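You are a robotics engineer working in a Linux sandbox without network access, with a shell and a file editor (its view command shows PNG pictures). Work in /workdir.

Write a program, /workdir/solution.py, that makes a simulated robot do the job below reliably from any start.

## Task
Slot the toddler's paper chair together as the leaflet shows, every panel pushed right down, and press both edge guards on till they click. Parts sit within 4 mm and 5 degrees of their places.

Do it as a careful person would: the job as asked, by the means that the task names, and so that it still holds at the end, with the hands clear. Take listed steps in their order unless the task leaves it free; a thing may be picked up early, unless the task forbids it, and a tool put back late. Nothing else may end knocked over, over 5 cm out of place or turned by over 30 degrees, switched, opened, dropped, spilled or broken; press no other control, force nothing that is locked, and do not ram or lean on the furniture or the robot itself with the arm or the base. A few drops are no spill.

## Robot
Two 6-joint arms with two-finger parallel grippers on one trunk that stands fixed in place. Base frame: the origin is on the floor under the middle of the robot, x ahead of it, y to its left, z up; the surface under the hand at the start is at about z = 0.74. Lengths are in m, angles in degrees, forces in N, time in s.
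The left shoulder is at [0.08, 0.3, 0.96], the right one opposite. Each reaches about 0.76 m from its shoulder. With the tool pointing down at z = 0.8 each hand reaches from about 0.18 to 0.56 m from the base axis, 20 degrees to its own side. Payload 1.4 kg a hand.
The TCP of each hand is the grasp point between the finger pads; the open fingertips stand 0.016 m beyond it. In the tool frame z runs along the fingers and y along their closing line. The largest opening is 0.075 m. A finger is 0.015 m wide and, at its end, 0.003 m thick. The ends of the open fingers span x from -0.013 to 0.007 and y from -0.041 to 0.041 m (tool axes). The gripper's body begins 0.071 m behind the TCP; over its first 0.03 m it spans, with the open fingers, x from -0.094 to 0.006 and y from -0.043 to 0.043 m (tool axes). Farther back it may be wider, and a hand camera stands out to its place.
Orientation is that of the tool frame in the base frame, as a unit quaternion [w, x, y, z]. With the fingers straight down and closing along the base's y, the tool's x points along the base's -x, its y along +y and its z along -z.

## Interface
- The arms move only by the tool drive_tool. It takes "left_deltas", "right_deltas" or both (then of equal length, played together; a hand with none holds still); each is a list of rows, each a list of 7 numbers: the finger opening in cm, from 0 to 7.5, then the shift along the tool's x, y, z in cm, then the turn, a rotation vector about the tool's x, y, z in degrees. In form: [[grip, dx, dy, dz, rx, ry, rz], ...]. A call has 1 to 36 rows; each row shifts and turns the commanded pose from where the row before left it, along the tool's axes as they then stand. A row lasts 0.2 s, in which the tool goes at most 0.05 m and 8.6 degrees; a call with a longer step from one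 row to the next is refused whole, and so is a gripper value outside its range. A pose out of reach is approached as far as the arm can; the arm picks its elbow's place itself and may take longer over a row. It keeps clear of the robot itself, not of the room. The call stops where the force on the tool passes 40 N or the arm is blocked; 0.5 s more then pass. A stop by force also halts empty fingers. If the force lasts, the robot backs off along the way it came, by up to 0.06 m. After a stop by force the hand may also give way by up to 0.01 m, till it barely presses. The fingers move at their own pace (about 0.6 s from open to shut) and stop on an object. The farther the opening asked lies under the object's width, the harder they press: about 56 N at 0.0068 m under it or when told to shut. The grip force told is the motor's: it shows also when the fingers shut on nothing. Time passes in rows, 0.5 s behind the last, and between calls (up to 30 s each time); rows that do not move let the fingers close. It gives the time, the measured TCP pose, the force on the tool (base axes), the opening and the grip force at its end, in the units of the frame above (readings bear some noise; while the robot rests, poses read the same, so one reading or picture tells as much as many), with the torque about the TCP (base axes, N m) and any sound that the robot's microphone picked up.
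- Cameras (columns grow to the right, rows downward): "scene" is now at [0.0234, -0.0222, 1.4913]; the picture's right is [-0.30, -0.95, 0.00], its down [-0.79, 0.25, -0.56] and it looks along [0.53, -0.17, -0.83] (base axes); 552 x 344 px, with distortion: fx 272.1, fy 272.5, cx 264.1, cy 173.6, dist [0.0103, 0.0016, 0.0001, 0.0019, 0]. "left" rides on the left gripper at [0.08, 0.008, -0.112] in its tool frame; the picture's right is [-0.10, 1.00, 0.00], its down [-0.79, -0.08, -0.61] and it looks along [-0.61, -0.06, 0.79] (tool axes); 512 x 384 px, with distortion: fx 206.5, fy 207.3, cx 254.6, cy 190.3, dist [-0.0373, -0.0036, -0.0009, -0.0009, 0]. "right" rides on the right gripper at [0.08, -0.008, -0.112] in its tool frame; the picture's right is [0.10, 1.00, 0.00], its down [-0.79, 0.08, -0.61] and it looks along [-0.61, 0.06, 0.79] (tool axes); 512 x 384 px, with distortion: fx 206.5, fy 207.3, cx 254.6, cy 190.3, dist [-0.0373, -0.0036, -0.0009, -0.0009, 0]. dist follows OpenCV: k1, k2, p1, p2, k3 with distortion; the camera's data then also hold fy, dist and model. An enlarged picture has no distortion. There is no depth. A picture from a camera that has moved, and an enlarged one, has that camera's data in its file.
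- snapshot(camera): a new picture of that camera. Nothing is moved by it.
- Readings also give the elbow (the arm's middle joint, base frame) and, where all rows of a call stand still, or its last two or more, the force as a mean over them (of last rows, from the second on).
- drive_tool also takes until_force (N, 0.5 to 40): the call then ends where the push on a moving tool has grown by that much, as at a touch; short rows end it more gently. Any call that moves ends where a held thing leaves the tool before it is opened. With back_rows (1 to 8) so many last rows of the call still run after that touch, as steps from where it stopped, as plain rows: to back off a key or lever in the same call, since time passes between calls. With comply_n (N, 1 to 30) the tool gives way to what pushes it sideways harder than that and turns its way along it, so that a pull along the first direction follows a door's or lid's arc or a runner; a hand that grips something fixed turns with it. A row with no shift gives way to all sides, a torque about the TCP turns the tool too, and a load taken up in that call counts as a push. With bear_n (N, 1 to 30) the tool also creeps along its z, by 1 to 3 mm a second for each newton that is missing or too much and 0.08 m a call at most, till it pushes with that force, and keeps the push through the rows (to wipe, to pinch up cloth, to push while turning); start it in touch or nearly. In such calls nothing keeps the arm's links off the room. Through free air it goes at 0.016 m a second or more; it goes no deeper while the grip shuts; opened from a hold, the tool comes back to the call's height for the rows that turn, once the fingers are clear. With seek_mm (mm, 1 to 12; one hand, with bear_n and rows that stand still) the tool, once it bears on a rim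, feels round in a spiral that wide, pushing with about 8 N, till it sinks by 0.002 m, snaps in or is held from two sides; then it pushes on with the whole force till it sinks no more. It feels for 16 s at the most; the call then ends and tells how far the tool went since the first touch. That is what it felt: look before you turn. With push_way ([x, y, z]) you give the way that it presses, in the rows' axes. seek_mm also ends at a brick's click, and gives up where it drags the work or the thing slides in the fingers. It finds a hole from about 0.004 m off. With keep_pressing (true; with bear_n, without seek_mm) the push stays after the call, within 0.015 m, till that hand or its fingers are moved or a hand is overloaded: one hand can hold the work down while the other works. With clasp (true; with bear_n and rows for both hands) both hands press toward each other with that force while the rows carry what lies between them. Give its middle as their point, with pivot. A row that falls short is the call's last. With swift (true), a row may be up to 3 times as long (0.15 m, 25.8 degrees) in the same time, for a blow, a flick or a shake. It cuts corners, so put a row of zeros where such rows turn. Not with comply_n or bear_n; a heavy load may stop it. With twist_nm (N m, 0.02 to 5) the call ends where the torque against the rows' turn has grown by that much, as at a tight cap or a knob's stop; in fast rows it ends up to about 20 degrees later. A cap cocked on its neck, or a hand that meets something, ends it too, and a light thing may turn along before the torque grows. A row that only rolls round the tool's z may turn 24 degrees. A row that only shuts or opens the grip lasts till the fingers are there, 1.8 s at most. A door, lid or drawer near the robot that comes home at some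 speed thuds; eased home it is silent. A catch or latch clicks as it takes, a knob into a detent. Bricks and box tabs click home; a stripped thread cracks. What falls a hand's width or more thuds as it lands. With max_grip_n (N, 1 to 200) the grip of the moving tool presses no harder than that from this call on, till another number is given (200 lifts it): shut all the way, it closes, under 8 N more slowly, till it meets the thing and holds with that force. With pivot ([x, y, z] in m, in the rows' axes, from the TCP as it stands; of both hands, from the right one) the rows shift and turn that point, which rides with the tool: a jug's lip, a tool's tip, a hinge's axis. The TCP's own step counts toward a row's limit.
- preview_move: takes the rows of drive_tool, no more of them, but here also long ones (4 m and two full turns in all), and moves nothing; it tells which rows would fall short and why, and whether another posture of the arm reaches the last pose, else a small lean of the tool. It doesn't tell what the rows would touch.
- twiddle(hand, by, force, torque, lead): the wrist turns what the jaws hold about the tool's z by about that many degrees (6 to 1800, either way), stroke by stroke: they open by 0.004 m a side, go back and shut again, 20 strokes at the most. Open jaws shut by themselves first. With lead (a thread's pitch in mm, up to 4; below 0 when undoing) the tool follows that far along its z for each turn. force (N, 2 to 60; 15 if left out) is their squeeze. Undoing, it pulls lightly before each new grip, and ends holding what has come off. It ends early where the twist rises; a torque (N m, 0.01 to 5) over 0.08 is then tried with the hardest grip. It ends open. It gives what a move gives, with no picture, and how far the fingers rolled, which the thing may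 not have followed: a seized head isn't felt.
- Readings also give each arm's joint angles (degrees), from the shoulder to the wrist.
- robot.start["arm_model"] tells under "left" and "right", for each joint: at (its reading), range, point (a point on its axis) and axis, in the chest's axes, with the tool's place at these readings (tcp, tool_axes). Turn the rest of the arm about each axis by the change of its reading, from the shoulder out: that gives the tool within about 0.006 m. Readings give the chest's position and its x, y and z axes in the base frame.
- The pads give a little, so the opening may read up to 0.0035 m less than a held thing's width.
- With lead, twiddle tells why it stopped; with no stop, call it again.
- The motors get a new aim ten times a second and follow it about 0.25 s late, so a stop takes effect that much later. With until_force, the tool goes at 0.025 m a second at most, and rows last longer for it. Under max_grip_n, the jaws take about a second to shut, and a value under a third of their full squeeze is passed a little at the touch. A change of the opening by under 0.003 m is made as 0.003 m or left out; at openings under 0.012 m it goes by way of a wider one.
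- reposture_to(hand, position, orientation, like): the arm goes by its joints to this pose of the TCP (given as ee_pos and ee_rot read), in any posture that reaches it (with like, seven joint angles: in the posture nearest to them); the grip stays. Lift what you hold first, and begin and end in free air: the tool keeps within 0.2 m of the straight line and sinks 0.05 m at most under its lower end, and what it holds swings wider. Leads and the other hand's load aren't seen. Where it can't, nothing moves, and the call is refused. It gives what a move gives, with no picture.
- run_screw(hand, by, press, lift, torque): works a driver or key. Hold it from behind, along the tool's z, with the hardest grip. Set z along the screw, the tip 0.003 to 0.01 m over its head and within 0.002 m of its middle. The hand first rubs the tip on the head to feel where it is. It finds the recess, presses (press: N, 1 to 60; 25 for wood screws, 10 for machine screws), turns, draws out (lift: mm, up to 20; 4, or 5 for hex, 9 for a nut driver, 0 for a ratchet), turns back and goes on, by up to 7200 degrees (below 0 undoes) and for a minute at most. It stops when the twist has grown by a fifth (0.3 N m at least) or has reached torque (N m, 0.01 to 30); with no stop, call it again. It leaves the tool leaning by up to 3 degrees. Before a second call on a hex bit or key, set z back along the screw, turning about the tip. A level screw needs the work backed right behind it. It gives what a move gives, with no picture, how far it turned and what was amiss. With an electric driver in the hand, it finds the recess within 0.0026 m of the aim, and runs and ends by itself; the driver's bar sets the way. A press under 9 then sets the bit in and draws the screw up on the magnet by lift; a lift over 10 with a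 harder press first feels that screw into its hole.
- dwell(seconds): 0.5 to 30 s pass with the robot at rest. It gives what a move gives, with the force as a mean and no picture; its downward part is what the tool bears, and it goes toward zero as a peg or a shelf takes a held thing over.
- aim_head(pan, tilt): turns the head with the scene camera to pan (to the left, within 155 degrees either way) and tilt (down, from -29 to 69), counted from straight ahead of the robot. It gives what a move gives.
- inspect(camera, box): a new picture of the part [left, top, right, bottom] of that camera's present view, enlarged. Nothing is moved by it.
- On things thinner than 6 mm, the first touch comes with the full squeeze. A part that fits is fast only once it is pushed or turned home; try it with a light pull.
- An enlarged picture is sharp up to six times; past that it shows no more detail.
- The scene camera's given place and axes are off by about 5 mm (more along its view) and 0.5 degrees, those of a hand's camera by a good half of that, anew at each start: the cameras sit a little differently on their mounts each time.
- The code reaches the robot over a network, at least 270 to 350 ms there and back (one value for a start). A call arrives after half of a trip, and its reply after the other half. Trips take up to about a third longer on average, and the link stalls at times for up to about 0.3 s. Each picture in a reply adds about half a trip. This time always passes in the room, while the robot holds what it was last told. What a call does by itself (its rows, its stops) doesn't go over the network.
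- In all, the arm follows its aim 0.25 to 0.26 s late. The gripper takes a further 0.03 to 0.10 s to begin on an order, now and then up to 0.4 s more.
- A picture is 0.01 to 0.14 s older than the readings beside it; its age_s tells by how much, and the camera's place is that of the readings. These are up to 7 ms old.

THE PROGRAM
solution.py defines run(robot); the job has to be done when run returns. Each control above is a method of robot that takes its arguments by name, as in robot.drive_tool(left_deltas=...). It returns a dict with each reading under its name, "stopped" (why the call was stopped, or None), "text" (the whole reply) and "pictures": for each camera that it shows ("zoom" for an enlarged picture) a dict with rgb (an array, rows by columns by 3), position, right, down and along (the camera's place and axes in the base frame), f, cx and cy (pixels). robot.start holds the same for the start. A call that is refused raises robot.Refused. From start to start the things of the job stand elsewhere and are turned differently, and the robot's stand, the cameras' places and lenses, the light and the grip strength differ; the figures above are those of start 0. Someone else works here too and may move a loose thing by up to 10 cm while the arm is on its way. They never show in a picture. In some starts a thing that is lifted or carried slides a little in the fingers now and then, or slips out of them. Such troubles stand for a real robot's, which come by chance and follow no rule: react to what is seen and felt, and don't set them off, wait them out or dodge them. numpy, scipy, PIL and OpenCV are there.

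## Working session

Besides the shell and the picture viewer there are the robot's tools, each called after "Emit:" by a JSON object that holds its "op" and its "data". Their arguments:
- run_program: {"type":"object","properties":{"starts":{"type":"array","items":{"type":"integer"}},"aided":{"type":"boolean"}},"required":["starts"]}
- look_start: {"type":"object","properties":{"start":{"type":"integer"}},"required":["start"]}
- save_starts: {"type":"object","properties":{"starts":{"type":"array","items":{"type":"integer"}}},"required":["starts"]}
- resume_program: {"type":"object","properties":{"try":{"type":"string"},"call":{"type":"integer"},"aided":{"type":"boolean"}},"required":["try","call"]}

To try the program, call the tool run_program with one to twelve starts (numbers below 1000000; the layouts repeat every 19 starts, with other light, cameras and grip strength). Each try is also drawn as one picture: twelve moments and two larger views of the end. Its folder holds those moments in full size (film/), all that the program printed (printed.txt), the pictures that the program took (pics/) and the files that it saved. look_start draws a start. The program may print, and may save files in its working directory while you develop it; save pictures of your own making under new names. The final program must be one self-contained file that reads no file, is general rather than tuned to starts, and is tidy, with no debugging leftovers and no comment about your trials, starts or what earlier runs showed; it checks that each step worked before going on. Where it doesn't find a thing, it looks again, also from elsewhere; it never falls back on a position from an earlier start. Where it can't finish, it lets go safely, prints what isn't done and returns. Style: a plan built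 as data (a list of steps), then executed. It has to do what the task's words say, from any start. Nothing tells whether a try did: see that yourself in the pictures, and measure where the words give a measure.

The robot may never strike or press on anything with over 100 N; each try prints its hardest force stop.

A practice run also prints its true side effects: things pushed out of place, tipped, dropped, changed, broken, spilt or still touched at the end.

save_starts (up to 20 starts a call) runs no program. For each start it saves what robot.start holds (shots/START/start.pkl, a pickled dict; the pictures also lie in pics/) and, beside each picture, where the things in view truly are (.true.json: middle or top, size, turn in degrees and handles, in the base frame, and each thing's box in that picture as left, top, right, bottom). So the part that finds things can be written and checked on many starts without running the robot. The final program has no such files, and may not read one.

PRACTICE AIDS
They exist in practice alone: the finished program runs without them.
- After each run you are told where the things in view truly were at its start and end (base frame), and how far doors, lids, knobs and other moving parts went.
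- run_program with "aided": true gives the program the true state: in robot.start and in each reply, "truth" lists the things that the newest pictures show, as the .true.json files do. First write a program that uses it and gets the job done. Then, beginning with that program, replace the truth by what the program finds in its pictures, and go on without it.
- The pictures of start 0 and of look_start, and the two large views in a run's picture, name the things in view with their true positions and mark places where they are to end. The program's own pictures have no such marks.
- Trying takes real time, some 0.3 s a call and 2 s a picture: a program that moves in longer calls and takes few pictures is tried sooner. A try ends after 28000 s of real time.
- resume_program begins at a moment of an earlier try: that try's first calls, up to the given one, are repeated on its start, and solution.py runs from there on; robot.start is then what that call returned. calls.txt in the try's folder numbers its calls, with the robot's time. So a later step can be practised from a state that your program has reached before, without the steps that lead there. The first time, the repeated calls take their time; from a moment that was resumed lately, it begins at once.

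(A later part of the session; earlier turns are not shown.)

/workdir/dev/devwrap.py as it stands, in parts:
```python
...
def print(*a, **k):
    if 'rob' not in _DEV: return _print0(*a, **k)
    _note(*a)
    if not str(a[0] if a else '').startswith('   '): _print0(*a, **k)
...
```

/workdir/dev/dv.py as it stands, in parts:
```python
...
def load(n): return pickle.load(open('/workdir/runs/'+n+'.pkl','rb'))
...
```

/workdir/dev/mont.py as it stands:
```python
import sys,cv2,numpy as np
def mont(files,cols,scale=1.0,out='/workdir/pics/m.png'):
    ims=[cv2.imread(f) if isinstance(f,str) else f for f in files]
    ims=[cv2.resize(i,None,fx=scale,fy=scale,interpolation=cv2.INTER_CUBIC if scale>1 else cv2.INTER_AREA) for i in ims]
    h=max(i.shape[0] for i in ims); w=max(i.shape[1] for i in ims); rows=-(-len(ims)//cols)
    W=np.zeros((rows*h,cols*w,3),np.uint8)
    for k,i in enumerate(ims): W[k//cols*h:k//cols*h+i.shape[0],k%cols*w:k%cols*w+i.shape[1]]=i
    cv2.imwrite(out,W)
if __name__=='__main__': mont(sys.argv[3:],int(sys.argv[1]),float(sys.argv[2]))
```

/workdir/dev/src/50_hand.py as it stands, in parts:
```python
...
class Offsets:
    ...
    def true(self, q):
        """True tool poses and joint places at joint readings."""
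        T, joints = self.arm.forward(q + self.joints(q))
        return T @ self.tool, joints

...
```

```bash
cd /workdir/dev; cat src/70_panels.py src/75_slats.py
```

```text
# ---------------------------------------------------------------- slotting parts in from above

HALF_TURN = pose(Z * np.pi)
PANEL_SPREAD = spread([3, 1, 0.5], [1.5, 0.3, 0.4])
SEATED_SPREAD = spread([1.2, 0.8, 5], [1.0, 1.5, 0.3])


class Kind:
    """How a kind of part is taken from above and slotted in (mm)."""

    def __init__(self, side, width, opening, depth, spots, catches=(), release=-1, grip=200, loose=PANEL_SPREAD):
        self.side, self.spots, self.grip, self.loose = side, spots, grip, loose
        self.width, self.opening, self.depth, self.release = (v * MM for v in (width, opening, depth, release))
        self.catches = np.array(catches) * MM


KINDS = {BAR: Kind("left", 6, 26, 8, (-90, -76, -44, -30, -16, 16, 30, 44, 76, 90), (90, 45)),
         RIB: Kind("left", 6, 26, 8, (-75, -25, 25, 75), (70, 35)),
         SLAT: Kind("left", 6, 26, 6, range(-120, 121, 15)),
         FRAME: Kind("left", 6, 26, 8, (-58.5, -8.5), loose=ON_TABLE),
         CHANNEL: Kind("right", 48, 63, -3, range(-120, 121, 15), (47, 22), 15, 30, spread([4, 3, 1.5], [3, 0.4, 1.5]))}


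def raised(T, height):
    return shift(Z * height) @ T


def upright(part):
    """A part's pose if it were stood up straight about the middle of its top."""
    top = Z * part.shape.hull[1, 2]
    return pose(np.cross(part.T[:3, 1], part.T[:3, 1] * [1, 1, 0]), apply(part.T, top)) @ pose(part.T[:3, :3]) @ shift(-top)


def top_grips(shape):
    """Candidate tool poses on a part's top edge, and what each costs."""
    kind = KINDS[shape]
    options = list(itertools.product(kind.spots, range(-35, 61, 5), (0, 180)))
    grips = np.array([top_grip([0, 0, 0], tilt * DEG, spin * DEG) for _, tilt, spin in options])
    grips[:, :3, 3] = [(spot * MM, 0, shape.hull[1, 2] - kind.depth) for spot, *_ in options]
    balls = hand_balls(kind.width)
    balls = balls[balls[:, 2] < -0.07]
    balls[-1, 3] += 0.015
    free = clearance(carried(grips, balls), balls[:, 3], [Body("part", shape, np.eye(4))]) > 4 * MM
    return grips[free], np.array([abs(spot) / 40 + abs(tilt) / 25 for spot, tilt, _ in options])[free]


def plan_top_grip(cell, part, place):
    """The best grip for taking a part and slotting it in: its ease, and the tool's pose on the part."""
    kind = KINDS[part.shape]
    hand = getattr(cell, kind.side)
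    obstacles, (grips, costs) = cell.fixtures(part), top_grips(part.shape)
    if abs(part.T[2, 1]) > 3 * DEG:
        grips, costs = np.vstack([grips, inverse(part.T) @ upright(part) @ grips]), np.r_[costs, costs + 3]
    poses = part.T @ grips
    taking = hand.ease((poses, kind.opening, obstacles), (raised(poses, 0.1), kind.opening, []))
    grips, costs, taking = grips[taking > -3], costs[taking > -3], taking[taking > -3]
    best = [(-99, -99, None)]
    for way in (place, place @ HALF_TURN) if len(grips) else ():
        poses = cell.frame.T @ way @ grips
        ease = np.minimum(taking, hand.ease((raised(poses, kind.release), kind.width + 0.012, obstacles),
                                            (raised(poses, kind.catches[0] + 0.025), kind.width, obstacles)))
        k = (ease - costs * (ease > 4) * 0.7 - 4 * (ease <= 4)).argmax()
        best.append((ease[k] - 0.7 * costs[k], ease[k], grips[k]))
    return max(best, key=lambda option: option[0])[1:]


def get_bearings(cell, hand, over):
    """Before a hand's first job: looks down on things from high above, to learn how far its readings are off."""
    if not hand.offsets.seen:
        middle = over.T[:3, 3]
        options = np.array(list(itertools.product((0, 0.04, 0.08, 0.12), (0, 0.04), (0, 10, 20, 30))))
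        poses = np.array([top_grip([min(middle[0], 0.48) - back, middle[1], 0.96 + up], tilt * DEG) for back, up, tilt in options])
        q, room = hand.offsets.reading(poses)
        ease = np.minimum(room, hand.room(q, cell.obstacles(hand), hand_balls(0.075)) / MM - 30)
        hand.travel(poses[(ease.clip(None, 5) - options @ [20, 20, 0.08]).argmax()])
        cell.observe(hand, over.corners())


def close_in(cell, hand, goal, points, loose=(), within=3 * MM, detail=lambda: None):
    """Looks and corrects till the tool truly stands at the pose that goal() gives."""
    for _ in range(4):
        views = cell.observe(hand, points(), loose, detail())
        for part in [part for part, _ in loose] + ([hand.load] if hand.load else []):
            share, count = agreement(views, [part], cell.things)
            if share < 0.5 or count < 8:
                raise Trouble(f"the {part.name} is not where it was")
        off = np.linalg.norm(twist(hand.where(), goal()) * [1, 1, 1, 0.14, 0.14, 0.14])
        if off > within:
            hand.straight(goal())
        hand.settle(goal(), within / 3)
        if off < 2 * within:
            return
    raise Trouble(f"the {hand.side} hand does not come to rest in its place")


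def grasp_from_above(cell, hand, part, grip):
    """Closes a hand on a part's top edge, and returns the part's pose in the tool."""
    kind = KINDS[part.shape]

    def above(height):
        return raised(part.T @ grip, height)

    hand.travel(above(0.05 + 0.025 * hand.offsets.doubt(above(0))), kind.opening)
    close_in(cell, hand, lambda: above(0.04), part.corners, [(part, kind.loose)], 6 * MM)
    if hand.straight(above(0), until_force=14):
        raise Trouble(f"the fingers met something on their way down to the {part.name}")
    hand.settle(above(0), 2 * MM)
    hold = inverse(hand.where()) @ part.T
    if abs(hand.grip(0, max_grip_n=kind.grip) - kind.width + MM) > 3 * MM:
        hand.grip(kind.opening)
        raise Trouble(f"the fingers did not close on the {part.name}")
    return centred(hold, kind.width)


def take_from_above(cell, hand, part, grip):
    hand.take(part, grasp_from_above(cell, hand, part, grip))
    hand.straight(raised(hand.where(), 0.1), 0.15)
    cell.observe(hand, part.corners())


def centred(hold, width):
    """A part's pose in the tool once the fingers have closed on it. They square only what is thin."""
    across = hold[:3, abs(hold[1, :3]).argmax()]
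    if width < 0.02:
        hold, across = pose(np.cross(across, Y * np.sign(across[1]))) @ hold, Y
    return shift(Y * (across @ (Z * 0.008 - hold[:3, 3])) / across[1]) @ hold


def let_go(hand, on, by=0.012):
    part = hand.load
    hand.load, part.on = None, on
    hand.grip(min(0.075, hand.tells("opening") + by))


def lower_in(cell, hand, place, catches, release, past=0.014):
    """Lowers the held part into its slots in stages, to release above its place.

    catches are the heights at which it can come down on a rim: first if it is off across, then if it is off along.
    There it is lifted a little, looked at and tried beside that spot.
    """
    part, beside = hand.load, np.zeros(3)

    def above(height):
        return raised(cell.frame.T @ place @ shift(beside) @ inverse(hand.hold), height)

    def passes(catch):
        goal = max(catch - past, release)
        for height in (catch + 0.005, goal):
            hand.straight(above(height), onward=True)
            print("   lowered", round(height / MM), (twist(cell.frame.T @ place, part.T) * [1e3, 1e3, 1e3, 57, 57, 57]).round(1))
        return (part.T - cell.frame.T @ place)[2, 3] < max(goal + 0.004, catch - 0.007)

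    hand.travel(shift(-cell.frame.T[:3, 0] * 0.01) @ above(catches[0] + 0.03 + 0.015 * hand.offsets.doubt(above(catches[0]))))
    close_in(cell, hand, lambda: above(catches[0] + 0.014), lambda: around(cell, part))
    for axis, catch in zip((1, 0), catches):
        nudges = iter((0, 3, -3, 6, -6))
        while not passes(catch):
            hand.straight(above(catch + 0.014))
            nudge = next(nudges, None)
            if nudge is None:
                hand.straight(above(catches[0] + 0.02))
                raise Trouble(f"the {part.name} does not go into its slots")
            cell.observe(hand, around(cell, part))
            beside[axis] = nudge * MM
            hand.settle(above(catch + 0.014))
    if catches[-1] - past > release:
        hand.straight(above(release), onward=True)
        print("   lowered", round(release / MM), (twist(cell.frame.T @ place, part.T) * [1e3, 1e3, 1e3, 57, 57, 57]).round(1))


def look_at_seat(cell, hand, part, place):
    """Looks how far a part that was let go stands off its place, at its worst corner."""
    part.T = cell.frame.T @ place
    views = cell.observe(hand, around(cell, part))
    share = match(Freedom([part], part.T, SEATED_SPREAD), views, [part], cell.things, (0.3, 1, 3), 0.8)
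    print("   seated", round(share, 2), (twist(cell.frame.T @ place, part.T) * [1e3, 1e3, 1e3, 57, 57, 57]).round(1))
    if share < 0.5:
        part.on = None
        raise Trouble(f"the {part.name} is not in its place")
    return abs(part.corners() - apply(cell.frame.T @ place, part.shape.corners))[:, 2].max()


def press_down(cell, part):
    """Presses with closed fingers on the top of a part, toward its higher end."""
    options = list(itertools.product((25, 75, 100), (-20, -10, 0, 10, 20, 30, 65, 75, 85), (90, -90)))
    top, end = part.shape.hull[1, 2], np.sign(part.T[2, 0]) or 1
    touches = np.array([top_grip([end * spot * MM, 0, top], tilt * DEG, spin * DEG)
                        @ shift([0.002, 0, -0.015] if tilt < 45 else [-0.005, 0, -0.007]) for spot, tilt, spin in options])
    poses, costs = part.T @ touches, np.array([abs(tilt) / 30 - spot / 40 for spot, tilt, _ in options])
    ease = np.array([hand.ease((raised(poses, 0.04), 0, []), (poses, 0, cell.fixtures(part))) for hand in cell.hands])
    h, k = np.unravel_index((ease - costs * (ease > 4) - 4 * (ease <= 4)).argmax(), ease.shape)
    if ease[h, k] < 0:
        raise Trouble(f"the top of the {part.name} cannot be reached")
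    hand, touch = cell.hands[h], poses[k]
    cell.make_way(hand)
    hand.travel(raised(touch, 0.04), 0)
    close_in(cell, hand, lambda: raised(touch, 0.02), lambda: around(cell, part))
    for height in (0.008, -0.006):
        hand.straight(raised(touch, height), onward=True)
    for force in (4, 8, 0):
        hand.lean(raised(touch, (hand.where() - touch)[2, 3]), force)
    hand.straight(raised(hand.where(), 0.04))
    return hand


def see_home(cell, hand, part, place):
    """Makes sure that a part is right down in its slots."""
    for _ in range(3):
        if look_at_seat(cell, hand, part, place) < 3 * MM:
            return
        hand = press_down(cell, part)
    raise Trouble(f"the {part.name} does not go right down")


def fetch(cell, hand, parts, place):
    """Takes the handiest of these parts from above."""
    cell.make_way(hand)
    get_bearings(cell, hand, parts[0].on or parts[len(parts) // 2])
    (ease, grip), part = max(((plan_top_grip(cell, part, place), part) for part in parts),
                             key=lambda option: min(option[0][0], 6) + 100 * option[1].T[1, 3])
    if ease < 0:
        raise Trouble(f"the {part.name} cannot be reached")
    print("   grip", round(ease), round(grip[0, 3] / MM), round(np.arcsin(grip[0, 2]) / DEG), round(np.arcsin(grip[1, 2]) / DEG))
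    take_from_above(cell, hand, part, grip)


def slot_in(cell, name, place):
    """Lowers a cross bar, rib or channel into its slots."""
    kind = KINDS[SHAPES[name]]
    hand = getattr(cell, kind.side)
    if not cell.placed(name, place):
        if not hand.load:
            fetch(cell, hand, cell.waiting(name), place)
        part = hand.load
        ways = np.array([place, place @ HALF_TURN])
        poses = cell.frame.T @ ways @ inverse(hand.hold)
        way = ways[hand.ease((raised(poses, kind.release), kind.width, cell.fixtures(part)), (raised(poses, 0.07), kind.width, [])).argmax()]
        lower_in(cell, hand, way, kind.catches, kind.release)
        let_go(hand, cell.frame)
        part.T = cell.frame.T @ place
        hand.straight(raised(hand.where(), 0.05))
    see_home(cell, hand, cell.placed(name, place), place)


def around(cell, part):
    """Points that the scene camera should take in to show a part and the chair under it."""
    seat = list(itertools.product((-0.148, 0.148), (-0.125, 0.125), [SEAT * MM - 0.04]))
    return np.vstack([part.corners(), apply(cell.frame.T, seat)])


def in_chair(x, y, z, turn=0):
    return pose(Z * turn * DEG, np.array([x, y, z]) * MM)


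# ---------------------------------------------------------------- back slats

SLAT_WIDTH = 0.052
SLAT_GUIDED = 0.022
SLAT_RELEASE = 0.018
PITCHES = [0, 10, 20]


def backed(T, distance):
    return T @ shift(-Z * distance)


def slat_stroke(place):
    """How far above its place a slat is clear of its slots."""
    step_top = max(box[1, 2] for box in FRAME.boxes if abs(box[1, 0] - place[0, 3] + 4 * MM) < MM)
    return step_top + SLAT_WIDTH / 2 - place[2, 3]


def plan_edge_grip(cell, slat, place):
    """The right hand's grip across the slat's long edges, from the front: its ease and the tool's pose on the slat."""
    options = list(itertools.product(range(-30, 31, 15), range(-30, 31, 10), PITCHES))
    grips = np.array([pose(Z * swing * DEG, X * spot * MM) @ pose(-X * (90 + pitch) * DEG) @ pose(Z * np.pi, -Z * 0.006 * (1 - pitch / 20))
                      for spot, swing, pitch in options])
    costs = np.array([abs(spot) / 15 + abs(swing) / 8 + pitch / 4 for spot, swing, pitch in options])
    poses, obstacles = cell.frame.T @ place @ grips, cell.fixtures(slat)
    ease = cell.right.ease((raised(poses, SLAT_RELEASE), SLAT_WIDTH + 0.006, obstacles),
                           (backed(raised(poses, SLAT_RELEASE), 0.03), SLAT_WIDTH + 0.006, obstacles),
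                           (raised(poses, slat_stroke(place) + 0.025), SLAT_WIDTH, obstacles))
    k = (ease - 0.5 * costs).argmax()
    return ease[k], grips[k]


def plan_hand_over(cell, slat, second):
    """The left hand's grip on a slat, and a pose in the air at which the right hand can take it with its own grip."""
    obstacles, (grips, costs) = cell.fixtures(slat), top_grips(SLAT)
    taking = cell.left.ease((slat.T @ grips, KINDS[SLAT].opening, obstacles), (raised(slat.T @ grips, 0.1), 0.006, []))
    balls, taker = hand_balls(KINDS[SLAT].opening), [Body("hand", shape, backed(second, gap))
                                                    for shape in (hand_shape(0.075), CAMERA_BOOM) for gap in (0, 0.06)]
    taking = np.minimum(taking, clearance(carried(grips, balls), balls[:, 3], taker) / MM - 25)
    usable = taking > min(8, taking.max() - 2)
    grips, costs = grips[usable], costs[usable]
    places = np.array([pose(Z * yaw * DEG, [x, y, z]) for x, y, z, yaw in itertools.product(
        np.arange(0.3, 0.55, 0.04), np.arange(-0.12, 0.2, 0.06), (1.0, 1.06, 1.12), range(-90, 1, 15))])
    receiving = np.minimum(clearance(carried(places, SLAT.balls), SLAT.balls[:, 3], obstacles) / MM - 20, cell.right.ease(
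        (places @ second, 0.075, obstacles), (backed(places @ second, 0.06), 0.075, obstacles)))
    places, receiving = places[receiving > 5], receiving[receiving > 5]
    giving = np.minimum(*(cell.left.offsets.reading(raised(places[:, None] @ grips, up).reshape(-1, 4, 4))[1] for up in (0, 0.04)))
    merit = np.minimum(giving.reshape(len(places), -1), receiving[:, None]) - 0.5 * costs
    merit -= 15 * np.linalg.norm(places[:, :3, 3] - apply(cell.frame.T, [-0.06, 0, 0.28]), axis=1)[:, None]
    for p, g in zip(*np.unravel_index(np.argsort(-merit.ravel())[:400], merit.shape)):
        T = (places[p] @ grips[g])[None]
        giver = cell.left.bodies(cell.left.offsets.reading(T)[0][0])
        q = cell.right.offsets.reading(places[p] @ second)[0]
        if cell.right.room(q, giver, hand_balls(0.075))[0] > 0.025 and cell.left.ease((T, 0.026, obstacles))[0] > 8:
            return grips[g], places[p]
    raise Trouble(f"no place is found for handing the {slat.name} over")


def hand_over(cell, slat, second):
    """Takes a slat out of the stand by its faces and passes it to the right hand."""
    left, right = cell.hands
    cell.make_way(left)
    get_bearings(cell, left, cell.stand)
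    first, meeting = plan_hand_over(cell, slat, second)
    take_from_above(cell, left, slat, first)
    left.travel(meeting @ inverse(left.hold))
    cell.observe(left, slat.corners())
    right.travel(backed(slat.T @ second, 0.06), 0.075)
    close_in(cell, right, lambda: backed(slat.T @ second, 0.04), slat.corners, [(slat, spread(2, 0.8))], 5 * MM)
    if right.straight(slat.T @ second, until_force=12):
        right.straight(backed(right.where(), 0.04))
        raise Trouble(f"the right hand met something on its way to the {slat.name}")
    right.settle(slat.T @ second)
    hold = inverse(right.where()) @ slat.T
    if abs(right.grip(0, max_grip_n=30) - SLAT_WIDTH + MM) > 3 * MM:
        right.grip(0.075)
        right.straight(backed(right.where(), 0.04))
        raise Trouble(f"the right hand did not close on the {slat.name}")
    let_go(left, None, 0.02)
    right.take(slat, shift(-Y * hold[1, 3]) @ hold)
    left.straight(raised(left.where(), 0.045))
    left.park()
    cell.observe(right, slat.corners())


def slot_slat(cell, name, place):
    """Lowers a back slat into its slots by its edges; once they guide it, it only rests on the lower finger."""
    hand = cell.right
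    if not cell.placed(name, place):
        slat = cell.waiting(name)[0]
        if not hand.load:
            ease, grip = plan_edge_grip(cell, slat, place)
            print("   edge grip", round(ease, 1), grip[:3, 3].round(3), grip[:3, 2].round(2))
            if ease < 0:
                raise Trouble(f"the place of the {name} cannot be reached")
            hand_over(cell, slat, grip)
        lower_in(cell, hand, place, [slat_stroke(place)], slat_stroke(place) - SLAT_GUIDED, SLAT_GUIDED)
        let_go(hand, cell.frame, 0.004)
        slat.T = cell.frame.T @ place
        hand.straight(raised(slat.T @ inverse(hand.hold), SLAT_RELEASE), 0.05, onward=True)
        print("   loose", (twist(slat.T, hand.where() @ hand.hold) * [1e3, 1e3, 1e3, 57, 57, 57]).round(1))
        hand.opening += 0.003
        hand.straight(backed(hand.where(), 0.035), 0.03, onward=True)
    see_home(cell, hand, cell.placed(name, place), place)
```

```bash
cd /workdir/dev; cat src/80_guards.py; cat x3.py; cat devwrap.py; cat build.py; cat t15.py; cat dv.py
```

```text
# ---------------------------------------------------------------- edge guards

SEAT_TOP = 160.0
RESTS = [pose(X * roll * DEG, Z * height * MM) for roll, height in ((0, 8.5), (90, 6.5), (-90, 6.5), (180, 8.5))]
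LYING_SPREAD = spread(2.5, 3)
FINGER_OUTLINE = np.array([(x, 0, z) for z, front, back, _ in FINGER[:4] for x in (front, back)]) * MM


def floor_under(cell, view, pixel):
    """The height of seat, stand or table, whichever a small thing at this pixel lies on."""
    for body, height, half in ((cell.frame, SEAT_TOP, (0.135, 0.15)), (cell.stand, PLATE, STAND.hull[1, :2])):
        floor = TABLE_TOP + height * MM
        local = apply(inverse(body.T), view.on_level(pixel, floor + 0.008)[0])
        seated = body is cell.stand or any(part.shape is CHANNEL for part in cell.group(body))
        if seated and (abs(local[:2]) < half).all():
            return floor
    return TABLE_TOP


def green_spots(cell, view):
    """The pixels of each green patch that no known thing accounts for, largest first."""
    mask = (view.colour_map("green") > 0.4).astype(np.uint8)
    for body in cell.things:
        if body.colour == "green":
            outline = cv2.convexHull(view.project(body.corners()).astype(np.int32))
            cv2.fillConvexPoly(mask, outline, 0)
            cv2.polylines(mask, [outline], True, 0, 5)
    count, labels = cv2.connectedComponents(cv2.morphologyEx(mask, cv2.MORPH_OPEN, np.ones((2, 2), np.uint8)))
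    spots = [np.argwhere(labels == k)[:, ::-1] for k in range(1, count)]
    return sorted((s for s in spots if 60 < len(s) * (850 / view.f) ** 2 < 2500), key=len, reverse=True)


def fit_guard(cell, view, pixels):
    """The guard, on any of its faces, that best explains a green patch."""
    floor = floor_under(cell, view, pixels.mean(0))
    points = view.on_level(pixels, floor + 0.008)[:, :2]
    along = np.linalg.eigh(np.cov(points.T))[1][:, 1]
    fits = []
    for rest, swing in itertools.product(RESTS, (-15, 0, 15)):
        spot = pose(Z * (np.arctan2(along[1], along[0]) + swing * DEG), [*points.mean(0), floor])
        guard = Body("guard", GUARD, spot @ rest, "green")
        freedom = Freedom([guard], spot, spread([2, 2, 0.1], [0.05, 0.05, 7]))
        search(freedom, [view], [guard], cell.things, 500)
        refine([freedom], [view], [guard], cell.things, (3, 2, 2))
        fits.append((agreement([view], [guard], cell.things)[0] * view.colour_at("green", apply(guard.T, GUARD.inside)).mean(), guard))
    return max(fits, key=lambda fit: fit[0])


def find_guards(cell):
    """Finds the guards that lie loose, first at the stand's front, then farther round."""
    cell.things = [b for b in cell.things if b.on or b.shape is not GUARD]
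    for body, x, half in ((cell.stand, -0.1, 0.13), (cell.frame, 0, 0.25), (cell.stand, 0, 0.28)):
        square = apply(body.T, list(itertools.product((x - half, x + half), (-half, half), [0])))
        view = cell.head_view(square)
        for pixels in green_spots(cell, view)[:4]:
            close = cell.head_view(view.on_level(pixels, TABLE_TOP))
            for spot in green_spots(cell, close)[:2]:
                merit, guard = fit_guard(cell, close, spot)
                print("   guard", round(merit, 2), guard.T[:3, 3].round(3), round(heading(guard.T) / DEG), guard.T[2, :3].round(1))
                if merit > 0.4:
                    cell.things.append(guard)
            if sum(b.shape is GUARD for b in cell.things) >= 2:
                return [b for b in cell.things if b.shape is GUARD and not b.on]
    raise Trouble("a guard is not found")


def guard_grips():
    """Tool poses on a guard by its sides or ends, the openings that they need, and what each costs."""
    options = list(itertools.product((0, 180, 90, -90), range(-90, 91, 10)))
    grips = np.array([backed(top_grip([0, 0, 0], tilt * DEG, spin * DEG), 0.011) for spin, tilt in options])
    return grips, np.array([0.013 if spin in (0, 180) else 0.036 for spin, _ in options])


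def clear_of(floor, poses, gap=1.5 * MM):
    """Tool poses raised where the fingers would come closer to a floor than gap."""
    poses = np.array(poses).reshape(-1, 4, 4)
    poses[:, 2, 3] += (floor + gap - carried(poses, FINGER_OUTLINE)[..., 2].min(1)).clip(0, 0.008)
    return poses


def bottom_of(T):
    return apply(T, GUARD.corners)[:, 2].min()


def plan_guard_move(cell, guard, place):
    """The next move on the easiest way of a guard to its post: hand, grip, width, and where to set it down.

    It may have to be stood on the seat and taken anew, to turn it over or to reach the post.
    """
    grips, widths = guard_grips()
    spots = [(x, y) for x in (-115, -60) for y in (-90, -30, 30, 90)]
    rests = [guard.T, *(cell.frame.T @ place @ way for way in (np.eye(4), HALF_TURN))]
    rests += [cell.frame.T @ in_chair(x, y, SEAT_TOP, yaw) @ rest
              for (x, y), yaw, rest in itertools.product(spots, range(0, 360, 20), RESTS[:3]) if x < -100 or yaw % 60 == 0]
    poses = np.array([clear_of(bottom_of(T), T @ grips) for T in rests])
    obstacles, costs = cell.fixtures(guard), np.full((2, len(rests), len(grips)), np.inf)
    for (h, hand), width in itertools.product(enumerate(cell.hands), set(widths)):
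        some = poses[:, widths == width].reshape(-1, 4, 4)
        ease = hand.ease((raised(some, 0.035), width + 0.024, []), (some, width + 0.024, obstacles)).reshape(len(rests), -1)
        costs[h][:, widths == width] = np.where(ease > 2, 6 / ease.clip(2, 9) + (width > 0.02) * 0.2, np.inf)
    for h, post, g in zip(*np.nonzero(np.isfinite(costs[:, 1:3]))):
        hand = cell.hands[h]
        q = hand.offsets.reading(poses[1 + post, g])[0][0]
        costs[h, 1 + post, g] += 25 * np.linalg.norm(twist(*hand.arm.forward([q, hand.leaning(q, 10)])[0])[:3])
    to_go = np.full(len(rests), np.inf)
    to_go[1:3] = 0
    for _ in range(3):
        onward = costs + to_go[:, None]
        whole = costs + onward.min(1, keepdims=True) + 1
        to_go[3:] = whole.min((0, 2))[3:]
    if not np.isfinite(whole[:, 0].min()):
        raise Trouble("no way is found to bring a guard to its post")
    h, g = np.unravel_index(whole[:, 0].argmin(), (2, len(grips)))
    rest = onward[h, :, g].argmin()
    return cell.hands[h], grips[g], widths[g], inverse(cell.frame.T) @ rests[rest], whole[:, 0].min()


def near(body, reach=0.03):
    return body.T[:3, 3] + reach * np.array(list(itertools.product((-1, 1), repeat=3)))


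def take_guard(cell, hand, guard, grip, width):
    def at_guard(height=0.0):
        return raised(clear_of(bottom_of(guard.T), raised(guard.T @ grip, -0.002))[0], height)

    hand.travel(at_guard(0.04), width + 0.024)
    close_in(cell, hand, lambda: at_guard(0.028), lambda: near(guard, 0.08), [(guard, LYING_SPREAD)], 4 * MM, lambda: near(guard))
    hand.straight(at_guard(), until_force=12)
    hand.settle(at_guard())
    hold = inverse(hand.where()) @ guard.T
    if abs(hand.grip(0, max_grip_n=200) - width + MM) > 3 * MM:
        hand.grip(width + 0.024)
        hand.straight(raised(hand.where(), 0.04))
        raise Trouble("the fingers did not close on the guard")
    hand.take(guard, centred(hold, width))
    hand.straight(raised(hand.where(), 0.04))


def set_guard_down(cell, hand, guard, rest):
    def at_rest(height=0.0):
        return raised(clear_of(bottom_of(cell.frame.T @ rest), cell.frame.T @ rest @ inverse(hand.hold))[0], height)

    hand.travel(at_rest(0.035))
    close_in(cell, hand, lambda: at_rest(0.02), lambda: near(guard, 0.08), (), 6 * MM, lambda: near(guard))
    hand.straight(at_rest(-0.002), until_force=8)
    let_go(hand, None, 0.02)
    hand.straight(raised(hand.where(), 0.035))
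    guard.T = cell.frame.T @ rest
    cell.observe(hand, near(guard, 0.08), [(guard, LYING_SPREAD)], near(guard))


def click_guard_on(cell, hand, guard, place):
    def above(height):
        return raised(cell.frame.T @ place @ inverse(hand.hold), height)

    def tell(*what):
        q = hand.joints()
        R = hand.read()[:3, :3]
        tau = hand.arm.slopes(q).T @ np.r_[R.T @ hand.tells("contact_force"), R.T @ hand.tells("torque")]
        print("   press", *what, (twist(cell.frame.T @ place, guard.T) * [1e3, 1e3, 1e3, 57, 57, 57]).round(1), hand.tells("contact_force"),
              ((q - hand.aim()) / DEG).round(1), tau.round(1), "click" in cell.reading["text"])

    hand.travel(above(0.045))
    close_in(cell, hand, lambda: above(0.026), lambda: near(guard, 0.08), (), 1.5 * MM, lambda: near(guard))
    for height in (0.018, 0.002):
        hand.straight(above(height), onward=True)
        tell(height)
    rest = above((guard.T - cell.frame.T @ place)[2, 3])
    for force in (3, 6, 9, 12, 15, 19, 24, 30):
        stopped = hand.lean(rest, force)
        tell(force, stopped)
        clicked = "click" in cell.reading["text"]
        if clicked or np.linalg.norm(twist(cell.frame.T @ place, guard.T)[:2]) > 0.012:
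            break
    hand.lean(rest, 0)
    tell(0)
    cell.observe(hand, near(guard, 0.08), (), near(guard))
    tell("seen")
    let_go(hand, cell.frame, 0.02)
    hand.straight(raised(hand.where(), 0.03))
    cell.observe(hand, near(guard, 0.08), [(guard, spread(2, 3))], near(guard))
    tell("left")


def put_guard_on(cell, _, place):
    """Brings a guard to a post, by way of the seat where need be, and presses it on."""
    for hand in cell.hands:
        hand.park()
    guard = min(find_guards(cell), key=lambda guard: abs(guard.T[1, 3] - (cell.frame.T @ place)[1, 3]))
    for _ in range(5):
        hand, grip, width, rest, cost = plan_guard_move(cell, guard, place)
        print("   move", hand.side, width, grip[:3, 2].round(2), rest[:3, 3].round(3), round(heading(rest) / DEG), rest[2, :3].round(), round(cost, 1))
        cell.make_way(hand)
        take_guard(cell, hand, guard, grip, width)
        if rest[2, 3] > 0.3:
            return click_guard_on(cell, hand, guard, rest)
        set_guard_down(cell, hand, guard, rest)
    raise Trouble("the guard does not get to its post")




def run(robot):
    cell=_cell(robot)
    try:
        if not _CK:
            cell.begin(); cell.next=0; _check(cell,'begin')
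        for k in range(cell.next,len(PLAN)):
            print('   ####',k,PLAN[k].part)
            try: carry_out(cell,PLAN[k])
            except Trouble as t:
                print(t)
                if any(h.load for h in cell.hands): break
                step_back(cell)
            cell.next=k+1; _check(cell,str(k))
        for h in cell.hands: h.park()
    except Exception: print(_tb.format_exc()[-500:])
    _rel(cell)

# ================================================================ DEV ONLY
import pickle as _pk, time as _tm, base64 as _b64, traceback as _tb, sys as _sys, types as _ty, io as _io
_SH = dict(FRAME=FRAME, BAR=BAR, RIB=RIB, SLAT=SLAT, CHANNEL=CHANNEL, GUARD=GUARD, STAND=STAND, CAMERA_BOOM=CAMERA_BOOM)
_CL = {k: v for k, v in list(globals().items()) if isinstance(v, type) and v.__module__ == Body.__module__}
class _P(_pk.Pickler):
    def persistent_id(s, o):
        if isinstance(o, Shape):
            for k, v in _SH.items():
                if o is v: return 'S' + k
        if isinstance(o, type) and _CL.get(o.__name__) is o: return 'C' + o.__name__
        if isinstance(o, _Rob): return 'R'
    def reducer_override(s, o):
        if type(o) is View:
            d = {k: v for k, v in o.__dict__.items() if k not in ('maps', 'tones', 'rgb')}
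            return _blank, (), dict(d, png=cv2.imencode('.png', o.rgb)[1].tobytes())
        return NotImplemented
def _blank(): return View.__new__(View)
def _set(s, d):
    s.__dict__.update(d); s.rgb = cv2.imdecode(np.frombuffer(s.__dict__.pop('png'), 'u1'), 1); s.maps = {}
    s.tones = cv2.GaussianBlur(np.log(s.rgb.astype(np.float32) + 12), (0, 0), 0.8)
View.__setstate__ = _set
_P.persistent_id0 = _P.persistent_id
_P.persistent_id = lambda s, o: 'B' if o is _blank else _P.persistent_id0(s, o)
def _dumps(o):
    f = _io.BytesIO(); _P(f, 4).dump(o); return f.getvalue()
def _loads(b, rob=None):
    u = _pk.Unpickler(_io.BytesIO(b))
    u.persistent_load = lambda k: _blank if k == 'B' else rob if k == 'R' else _SH[k[1:]] if k[0] == 'S' else _CL[k[1:]]
    return u.load()
class _Rob:
    def __init__(s, robot):
        s.robot, s.start, s.Refused, s.n, s.truth, s.log = robot, robot.start, robot.Refused, 0, robot.start.get('truth'), open('log.pkl', 'ab')
        s.notes = open('notes.txt', 'a')
    def __getattr__(s, name):
        def f(**k):
            s.n += 1
            r = getattr(s.robot, name)(**k)
            if r.get('pictures') and r.get('truth'): s.truth = r['truth']
            c = _DEV.get('cell')
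            _pk.dump((s.n, name, k, {a: b for a, b in r.items() if a != 'pictures'}, c and [h.command for h in c.hands]), s.log); s.log.flush()
            if r.get('stopped') or any(w in r.get('text', '').lower() for w in ('sound', 'click', 'thud', 'leant', 'out of reach', 'slid', 'left the', 'heard')) or 'now the measured' in r.get('text', ''):
                _note('call', s.n, name, [l[:200] for l in r['text'].split('\n') if not l.startswith(('left', 'right', 'chest', 'head', 'clock'))])
            return r
        return f
_DEV = {}
_print0 = print
def print(*a, **k):
    if 'rob' not in _DEV: return _print0(*a, **k)
    _note(*a)
    if not str(a[0] if a else '').startswith('   '): _print0(*a, **k)
def _note(*a):
    r = _DEV['rob']; r.notes.write(' '.join(map(str, a)) + '\n'); r.notes.flush()
def _tw(v): return ' '.join('%.1f' % x for x in v * [1e3, 1e3, 1e3, 57.3, 57.3, 57.3])
_observe0 = Cell.observe
def _observe(s, hand, *a, **k):
    T0, H0, F0 = hand.where(), hand.hold, s.frame.T
    taken = []
    for m in ('hand_view', 'head_view'):
        def g(*a, m=m, **k):
            v = getattr(Cell, m)(s, *a, **k); taken.append(v)
            if m == 'head_view':
                keep = {x: s.__dict__.pop(x) for x in ('hand_view', 'head_view', 'wide')}; rd = s.reading; s.reading = _lite(rd)
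                open('obs%03d.pkl' % s.robot.n, 'wb').write(_dumps((s, hand, taken, obs_args)))
                s.__dict__.update(keep); s.reading = rd
            return v
        setattr(s, m, g)
    obs_args = (a, k)
    try:
        return _observe0(s, hand, *a, **k)
    finally:
        del s.hand_view, s.head_view
        st = [b for b in s.things if b.on is not hand]
        ag = lambda v, b: '%.2f/%d' % agreement(v, b, s.things)
        fo = [hand.load] if hand.load else [p for p, _ in (a[1] if len(a) > 1 else k.get('loose', ()))]
        _note('obs', s.robot.n, hand.side[0], 'hand', _tw(twist(T0, hand.where())), '| hold', _tw(twist(inverse(H0), inverse(hand.hold))) if hand.load else '',
              '| all', ag(taken[:-1], st), ag(taken[-1:], st), 'part', ag(taken[:-1], fo), ag(taken[-1:], fo), '| fr', _tw(twist(F0, s.frame.T))[:9])
Cell.observe = _observe
def _lite(r): return {k: v for k, v in r.items() if k != 'pictures'}
def _check(cell, tag):
    rd = cell.reading; cell.reading = _lite(rd)
    open('ck_%s.pkl' % tag, 'wb').write(_dumps(cell)); cell.reading = rd
    _note('== checkpoint', tag, 'call', cell.robot.n, 'clock', rd.get('clock'), _tm.strftime('%H:%M:%S'))
def _cell(robot):
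    rob = _DEV['rob'] = _Rob(robot)
    if _CK:
        cell = _loads(_b64.b64decode(_CK), rob); cell.reading.update(robot.start); rob.n = _CKN
    else:
        cell = Cell(rob)
    _DEV['cell'] = cell
    return cell
def _rel(cell):
    """truth of the parts in chair axes"""
    cell.head_view(); T = cell.robot.truth
    if not T: return
    f = [t for t in T if 'frame' in t['name']][0]; F = inverse(pose(Z * (f['yaw'] + 90) * DEG, [*f['centre'][:2], .74]))
    places = [s.place[:3, 3] * 1e3 for s in PLAN[1:]]; good = []; out = []
    for t in T:
        if not any(k in t['name'] for k in ('bar', 'rib', 'chan', 'slat', 'guard')) or 'yaw' not in t: continue
        p = apply(F, t['centre']) * 1e3; d = min(np.linalg.norm(p - q) for q in places); a = (t['yaw'] - f['yaw'] + 45) % 90 - 45
        if d < 3.6 and abs(a) < 4 and t['tilt'] < 4: good.append(d)
        elif abs(p[1]) < 170 or t['tilt'] > 15: out.append('%s %s %d %d' % (t['name'][-6:], p.round().astype(int), a, t['tilt']))
    print('TRUE in place', len(good), 'worst %.1f' % max(good, default=0), '; off:', out)
def _layout(robot):
    f = [t for t in robot.start['truth'] if 'frame' in t['name']][0]['centre']
    L = [(.41,-.103),(.572,-.097),(.413,-.021),(.374,.083),(.441,-.021),(.481,.047),(.471,.028),(.448,-.05),(.421,.05),(.566,-.082),(.428,-.059),(.492,-.004),(.414,.015),(.48,.081),(.496,.012),(.475,-.088),(.493,.143),(.444,.027),(.431,.017)]
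    return int(np.linalg.norm(np.array(L) - f[:2], axis=1).argmin())
_CK, _CKN = None, 0
"""build.py [experiment.py] [runfolder tag]: writes /workdir/solution.py; 'final' = no dev code"""
import sys,glob,base64,re
src=''.join(open(f).read() for f in sorted(glob.glob('/workdir/dev/src/[1-9]*.py')))
a=sys.argv[1:]
if a[0]!='final':
    src+=open('/workdir/dev/devwrap.py').read()
    if len(a)>1:
        d='/workdir/runs/'+a[1]; n=re.findall(r'== checkpoint %s call (\d+)'%a[2],open(d+'/notes.txt').read())[-1]
        src+="_CK, _CKN = %r, %s\n"%(base64.b64encode(open(d+'/ck_%s.pkl'%a[2],'rb').read()),n); print('resume at call',n)
    src+=open('/workdir/dev/'+a[0]).read()
open('/workdir/solution.py','w').write(src.rstrip()+'\n')
from dv import *
def picview(run,n,cell):
    p=json.load(open('/workdir/runs/%s/pics/%03d_zoom.json'%(run,n))); p['rgb']=cv2.imread('/workdir/runs/%s/pics/%03d_zoom.png'%(run,n))[...,::-1].copy()
    return View(p,camera_pose(p)@cell.head_fix)
def crop(view,bodies,others,s=5,r=42):
    c=view.project(bodies[0].T[:3,3]).astype(int).clip(r,view.size-r); im=draw(view,bodies,others,s=s,gain=1.5)
    return im[(c[1]-r)*s:(c[1]+r)*s,(c[0]-r)*s:(c[0]+r)*s]
if __name__=='__main__':
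  run=sys.argv[1]; cell=loads(open('/workdir/runs/%s/ck_%s.pkl'%(run,sys.argv[2]),'rb').read()); cell.things=[b for b in cell.things if b.shape is not GUARD]; ims=[]
  for n in map(int,sys.argv[3:]):
    view=picview(run,n,cell)
    for pixels in green_spots(cell,view):
        floor = floor_under(cell, view, pixels.mean(0))
        points = view.on_level(pixels, floor + 0.008)[:, :2]
        along = np.linalg.eigh(np.cov(points.T))[1][:, 1]
        for rest in RESTS:
          fits=[]
          for swing in (-15,0,15):
            spot = pose(Z * (np.arctan2(along[1], along[0]) + swing * DEG), [*points.mean(0), floor])
            guard = Body("guard", GUARD, spot @ rest, "green")
            freedom = Freedom([guard], spot, spread([2, 2, 0.1], [0.05, 0.05, 7]))
            search(freedom, [view], [guard], cell.things, 500)
            refine([freedom], [view], [guard], cell.things, (3, 2, 2))
            fits.append((agreement([view], [guard], cell.things),guard))
          a,g=max(fits,key=lambda f:f[0]); print(np.round(a,2),g.T[:3,3],round(heading(g.T)/DEG),g.T[2,:3].round()); ims.append(crop(view,[g],cell.things))
  mont(ims,4)
import glob,pickle,sys,time,json,os
import numpy as np,cv2
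np.set_printoptions(precision=3,suppress=True,linewidth=170)
for f in sorted(glob.glob('/workdir/dev/src/[1-9]*.py')): exec(compile(open(f).read(),f,'exec'))
from mont import mont
def load(n): return pickle.load(open('/workdir/runs/'+n+'.pkl','rb'))
def camT(p): return pose(Rotation.from_matrix(np.array([p['right'],p['down'],p['along']]).T).as_matrix(),p['position'])
def draw(view,bodies,others=(),s=2,gain=1.3,reach=3):
    im=cv2.resize(np.clip(view.rgb[...,::-1]*gain,0,255).astype('u1'),None,fx=s,fy=s,interpolation=cv2.INTER_CUBIC)
    for b in bodies:
        i=seen_edges(view,b,[*bodies,*others])
        if not len(i): continue
        _,_,off,w=edge_offsets(view,b,i,reach)
        A=view.project(apply(b.T,(b.shape.middle-.6*b.shape.half)[i])); B=view.project(apply(b.T,(b.shape.middle+.6*b.shape.half)[i]))
        for a,c,o,k in zip(A,B,off,w):
            cv2.line(im,tuple((((a+.5)*s-.5)*16).astype(int).tolist()),tuple((((c+.5)*s-.5)*16).astype(int).tolist()),(0,255,0) if abs(o)<1.1 and k>.25 else (0,0,255),1,cv2.LINE_AA,4)
    return im
def tpose(t,dyaw=0,z=None):
    c=list(t['centre']); c[2]=c[2] if z is None else z
    return pose([0,0,(t['yaw']+dyaw)*DEG],c)

exec(compile(open('/workdir/dev/devwrap.py').read(),'devwrap','exec'))
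Cell.observe=_observe0
loads=_loads; tw=_tw
def obs(run,n):
    """cell, hand, views, (args, kwargs) as they were before that fit"""
    return _loads(open('/workdir/runs/%s/obs%03d.pkl'%(run,n),'rb').read())
def refit(run,n):
    cell,hand,views,(a,k)=obs(run,n); it=iter(views); cell.hand_view=cell.head_view=lambda *a,**k:next(it)
    T0=hand.where()
    try: cell.observe(hand,*a,**k)
    except Trouble as t: print(t)
    print(run,n,tw(twist(T0,hand.where())),[np.round(agreement([v],[b for b in cell.things if b.on is not hand],cell.things),2) for v in views])
    return cell,hand,views
def logs(run):
    f=open('/workdir/runs/%s/log.pkl'%run,'rb'); o=[]
    while True:
        try: o.append(pickle.load(f))
        except EOFError: return o
```

```bash
cd /workdir; ls runs; ls shots | head -30; ls shots/0 shots/0/pics 2>/dev/null; tail -30 runs/011_start24/notes.txt; python3 - <<'E'
import json,glob
for n in range(19):
    fs=glob.glob('/workdir/shots/%d/**/*.true.json'%n,recursive=True)
    seen={}
    for f in fs:
        d=json.load(open(f))
        L=d if isinstance(d,list) else d.get('things',d)
        for t in L:
            if 'guard' in t['name']: seen[t['name']]=t
    for k,t in seen.items(): print(n,{a:b for a,b in t.items() if a not in('box',)})
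E
```

```text
002_start1
003_start8
004_start8
005_start8
006_start8
007_start8
008_start1
008_start16
008_start4
008_start5
008_start9
009_start11
009_start12
009_start3
009_start8
010_start11
010_start14
010_start6
010_start8
011_start20
011_start24
011_start25
011_start27
012_start1
012_start13
012_start5
012_start9
0
1
10
11
12
13
14
15
16
17
18
2
3
4
5
6
7
8
9
shots/0:
pics
start.pkl

shots/0/pics:
000_left.json
000_left.png
000_left.true.json
000_right.json
000_right.png
000_right.true.json
000_scene.json
000_scene.png
000_scene.true.json
   guard 0.57 [0.366 0.426 0.756] -179 [-0. -1. -0.]
   guard 0.3 [0.374 0.378 0.757] 165 [ 0.  0. -1.]
   guard 0.35 [0.374 0.378 0.757] 166 [ 0.  0. -1.]
   guard 0.36 [0.374 0.378 0.757] 165 [ 0.  0. -1.]
   guard 0.35 [0.374 0.378 0.757] 166 [ 0.  0. -1.]
guard: a guard is not found
gave up on the guard
== checkpoint 13 call 316 clock 421.4 08:22:07
   #### 14 guard
   guard 0.55 [0.366 0.426 0.756] -179 [ 0. -1. -0.]
   guard 0.34 [0.374 0.378 0.757] 165 [ 0.  0. -1.]
   guard 0.34 [0.374 0.378 0.757] 166 [ 0.  0. -1.]
   guard 0.33 [0.374 0.378 0.757] 166 [ 0.  0. -1.]
   guard 0.36 [0.374 0.378 0.757] 165 [ 0.  0. -1.]
guard: a guard is not found
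   guard 0.58 [0.366 0.426 0.756] -179 [ 0. -1. -0.]
   guard 0.29 [0.374 0.378 0.757] 165 [ 0. -0. -1.]
   guard 0.33 [0.374 0.379 0.758] 170 [ 0.  0. -1.]
   guard 0.37 [0.374 0.378 0.757] 166 [-0. -0. -1.]
   guard 0.31 [0.374 0.378 0.757] 167 [-0.  0. -1.]
guard: a guard is not found
   guard 0.61 [0.366 0.427 0.756] -179 [-0. -1. -0.]
   guard 0.34 [0.374 0.378 0.758] 166 [ 0. -0.  1.]
   guard 0.33 [0.374 0.378 0.758] 165 [ 0. -0. -1.]
   guard 0.34 [0.374 0.378 0.758] 165 [-0.  0. -1.]
   guard 0.38 [0.374 0.378 0.758] 165 [-0. -0. -1.]
guard: a guard is not found
gave up on the guard
== checkpoint 14 call 345 clock 421.4 08:23:44
TRUE in place 3 worst 2.2 ; off: [' guard [-127  375   15] 22 90']
0 {'name': 'edge guard', 'centre': [0.278, 0.171, 0.755], 'size': [0.013, 0.036, 0.017], 'yaw': -66.0, 'tilt': 90, 'foot_top_z': [0.749, 0.762]}
1 {'name': 'edge guard', 'centre': [0.423, 0.211, 0.757], 'size': [0.013, 0.036, 0.017], 'yaw': -93.0, 'tilt': 0, 'foot_top_z': [0.749, 0.766]}
2 {'name': 'edge guard', 'centre': [0.271, 0.298, 0.755], 'size': [0.013, 0.036, 0.017], 'yaw': -99.0, 'tilt': 90, 'foot_top_z': [0.749, 0.762]}
3 {'name': 'edge guard', 'centre': [0.245, 0.383, 0.757], 'size': [0.013, 0.036, 0.017], 'yaw': -92.0, 'tilt': 0, 'foot_top_z': [0.749, 0.766]}
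4 {'name': 'edge guard', 'centre': [0.28, 0.255, 0.755], 'size': [0.013, 0.036, 0.017], 'yaw': 122.0, 'tilt': 90, 'foot_top_z': [0.749, 0.762]}
5 {'name': 'edge guard', 'centre': [0.369, 0.375, 0.757], 'size': [0.013, 0.036, 0.017], 'yaw': -104.0, 'tilt': 0, 'foot_top_z': [0.749, 0.766]}
6 {'name': 'edge guard', 'centre': [0.323, 0.285, 0.757], 'size': [0.013, 0.036, 0.017], 'yaw': -85.0, 'tilt': 0, 'foot_top_z': [0.749, 0.766]}
7 {'name': 'edge guard', 'centre': [0.294, 0.21, 0.755], 'size': [0.013, 0.036, 0.017], 'yaw': 171.0, 'tilt': 90, 'foot_top_z': [0.749, 0.762]}
8 {'name': 'edge guard', 'centre': [0.262, 0.327, 0.757], 'size': [0.013, 0.036, 0.017], 'yaw': -88.0, 'tilt': 0, 'foot_top_z': [0.749, 0.766]}
9 {'name': 'edge guard', 'centre': [0.394, 0.184, 0.755], 'size': [0.013, 0.036, 0.017], 'yaw': -128.0, 'tilt': 90, 'foot_top_z': [0.749, 0.762]}
10 {'name': 'edge guard', 'centre': [0.262, 0.247, 0.757], 'size': [0.013, 0.036, 0.017], 'yaw': -98.0, 'tilt': 0, 'foot_top_z': [0.749, 0.766]}
11 {'name': 'edge guard', 'centre': [0.324, 0.292, 0.757], 'size': [0.013, 0.036, 0.017], 'yaw': -94.0, 'tilt': 0, 'foot_top_z': [0.749, 0.766]}
12 {'name': 'edge guard', 'centre': [0.263, 0.305, 0.757], 'size': [0.013, 0.036, 0.017], 'yaw': -93.0, 'tilt': 0, 'foot_top_z': [0.749, 0.766]}
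13 {'name': 'edge guard', 'centre': [0.361, 0.391, 0.755], 'size': [0.013, 0.036, 0.017], 'yaw': 119.0, 'tilt': 90, 'foot_top_z': [0.749, 0.762]}
14 {'name': 'edge guard', 'centre': [0.357, 0.308, 0.755], 'size': [0.013, 0.036, 0.017], 'yaw': 80.0, 'tilt': 90, 'foot_top_z': [0.749, 0.762]}
15 {'name': 'edge guard', 'centre': [0.339, 0.181, 0.757], 'size': [0.013, 0.036, 0.017], 'yaw': -88.0, 'tilt': 0, 'foot_top_z': [0.749, 0.766]}
16 {'name': 'edge guard', 'centre': [0.368, 0.394, 0.755], 'size': [0.013, 0.036, 0.017], 'yaw': -176.0, 'tilt': 90, 'foot_top_z': [0.749, 0.762]}
17 {'name': 'edge guard', 'centre': [0.243, 0.339, 0.755], 'size': [0.013, 0.036, 0.017], 'yaw': 10.0, 'tilt': 90, 'foot_top_z': [0.749, 0.762]}
18 {'name': 'edge guard', 'centre': [0.329, 0.297, 0.755], 'size': [0.013, 0.036, 0.017], 'yaw': 82.0, 'tilt': 90, 'foot_top_z': [0.749, 0.762]}
```

```bash
cd /workdir/dev; ls ../runs/011_start24/pics | tail -40 | tr '\n' ' '; cat > t16.py <<'E'
from dv import *
import glob
ims=[]
for run in ['011_start24','011_start20','011_start25','011_start27']:
    fs=sorted(glob.glob('/workdir/runs/%s/pics/*zoom.png'%run))
    print(run,len(fs),fs[-3:])
for n in (370,371,372,374):
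    f='/workdir/runs/011_start24/pics/%03d_zoom.png'%n
    if os.path.exists(f):
        im=cv2.imread(f); print(n,im.shape,json.load(open(f[:-3]+'json'))['f']); ims.append(cv2.resize(np.clip(im*1.4,0,255).astype('u1'),None,fx=1.5,fy=1.5,interpolation=cv2.INTER_CUBIC))
mont(ims,2)
E
python3 t16.py
```

```text
358_zoom.json 358_zoom.png 359_zoom.json 359_zoom.png 360_zoom.json 360_zoom.png 361_zoom.json 361_zoom.png 362_zoom.json 362_zoom.png 363_zoom.json 363_zoom.png 364_zoom.json 364_zoom.png 365_zoom.json 365_zoom.png 366_scene.json 366_scene.png 367_zoom.json 367_zoom.png 368_zoom.json 368_zoom.png 369_zoom.json 369_zoom.png 370_zoom.json 370_zoom.png 371_zoom.json 371_zoom.png 372_zoom.json 372_zoom.png 373_zoom.json 373_zoom.png 374_zoom.json 374_zoom.png 375_zoom.json 375_zoom.png 376_zoom.json 376_zoom.png 377_scene.json 377_scene.png 011_start24 200 ['/workdir/runs/011_start24/pics/374_zoom.png', '/workdir/runs/011_start24/pics/375_zoom.png', '/workdir/runs/011_start24/pics/376_zoom.png']
011_start20 73 ['/workdir/runs/011_start20/pics/170_zoom.png', '/workdir/runs/011_start20/pics/171_zoom.png', '/workdir/runs/011_start20/pics/172_zoom.png']
011_start25 124 ['/workdir/runs/011_start25/pics/639_zoom.png', '/workdir/runs/011_start25/pics/643_zoom.png', '/workdir/runs/011_start25/pics/650_zoom.png']
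011_start27 75 ['/workdir/runs/011_start27/pics/389_zoom.png', '/workdir/runs/011_start27/pics/390_zoom.png', '/workdir/runs/011_start27/pics/392_zoom.png']
370 (347, 552, 3) 862.8
371 (347, 552, 3) 1404.9
372 (347, 552, 3) 1403.6
374 (347, 552, 3) 1403.6
```

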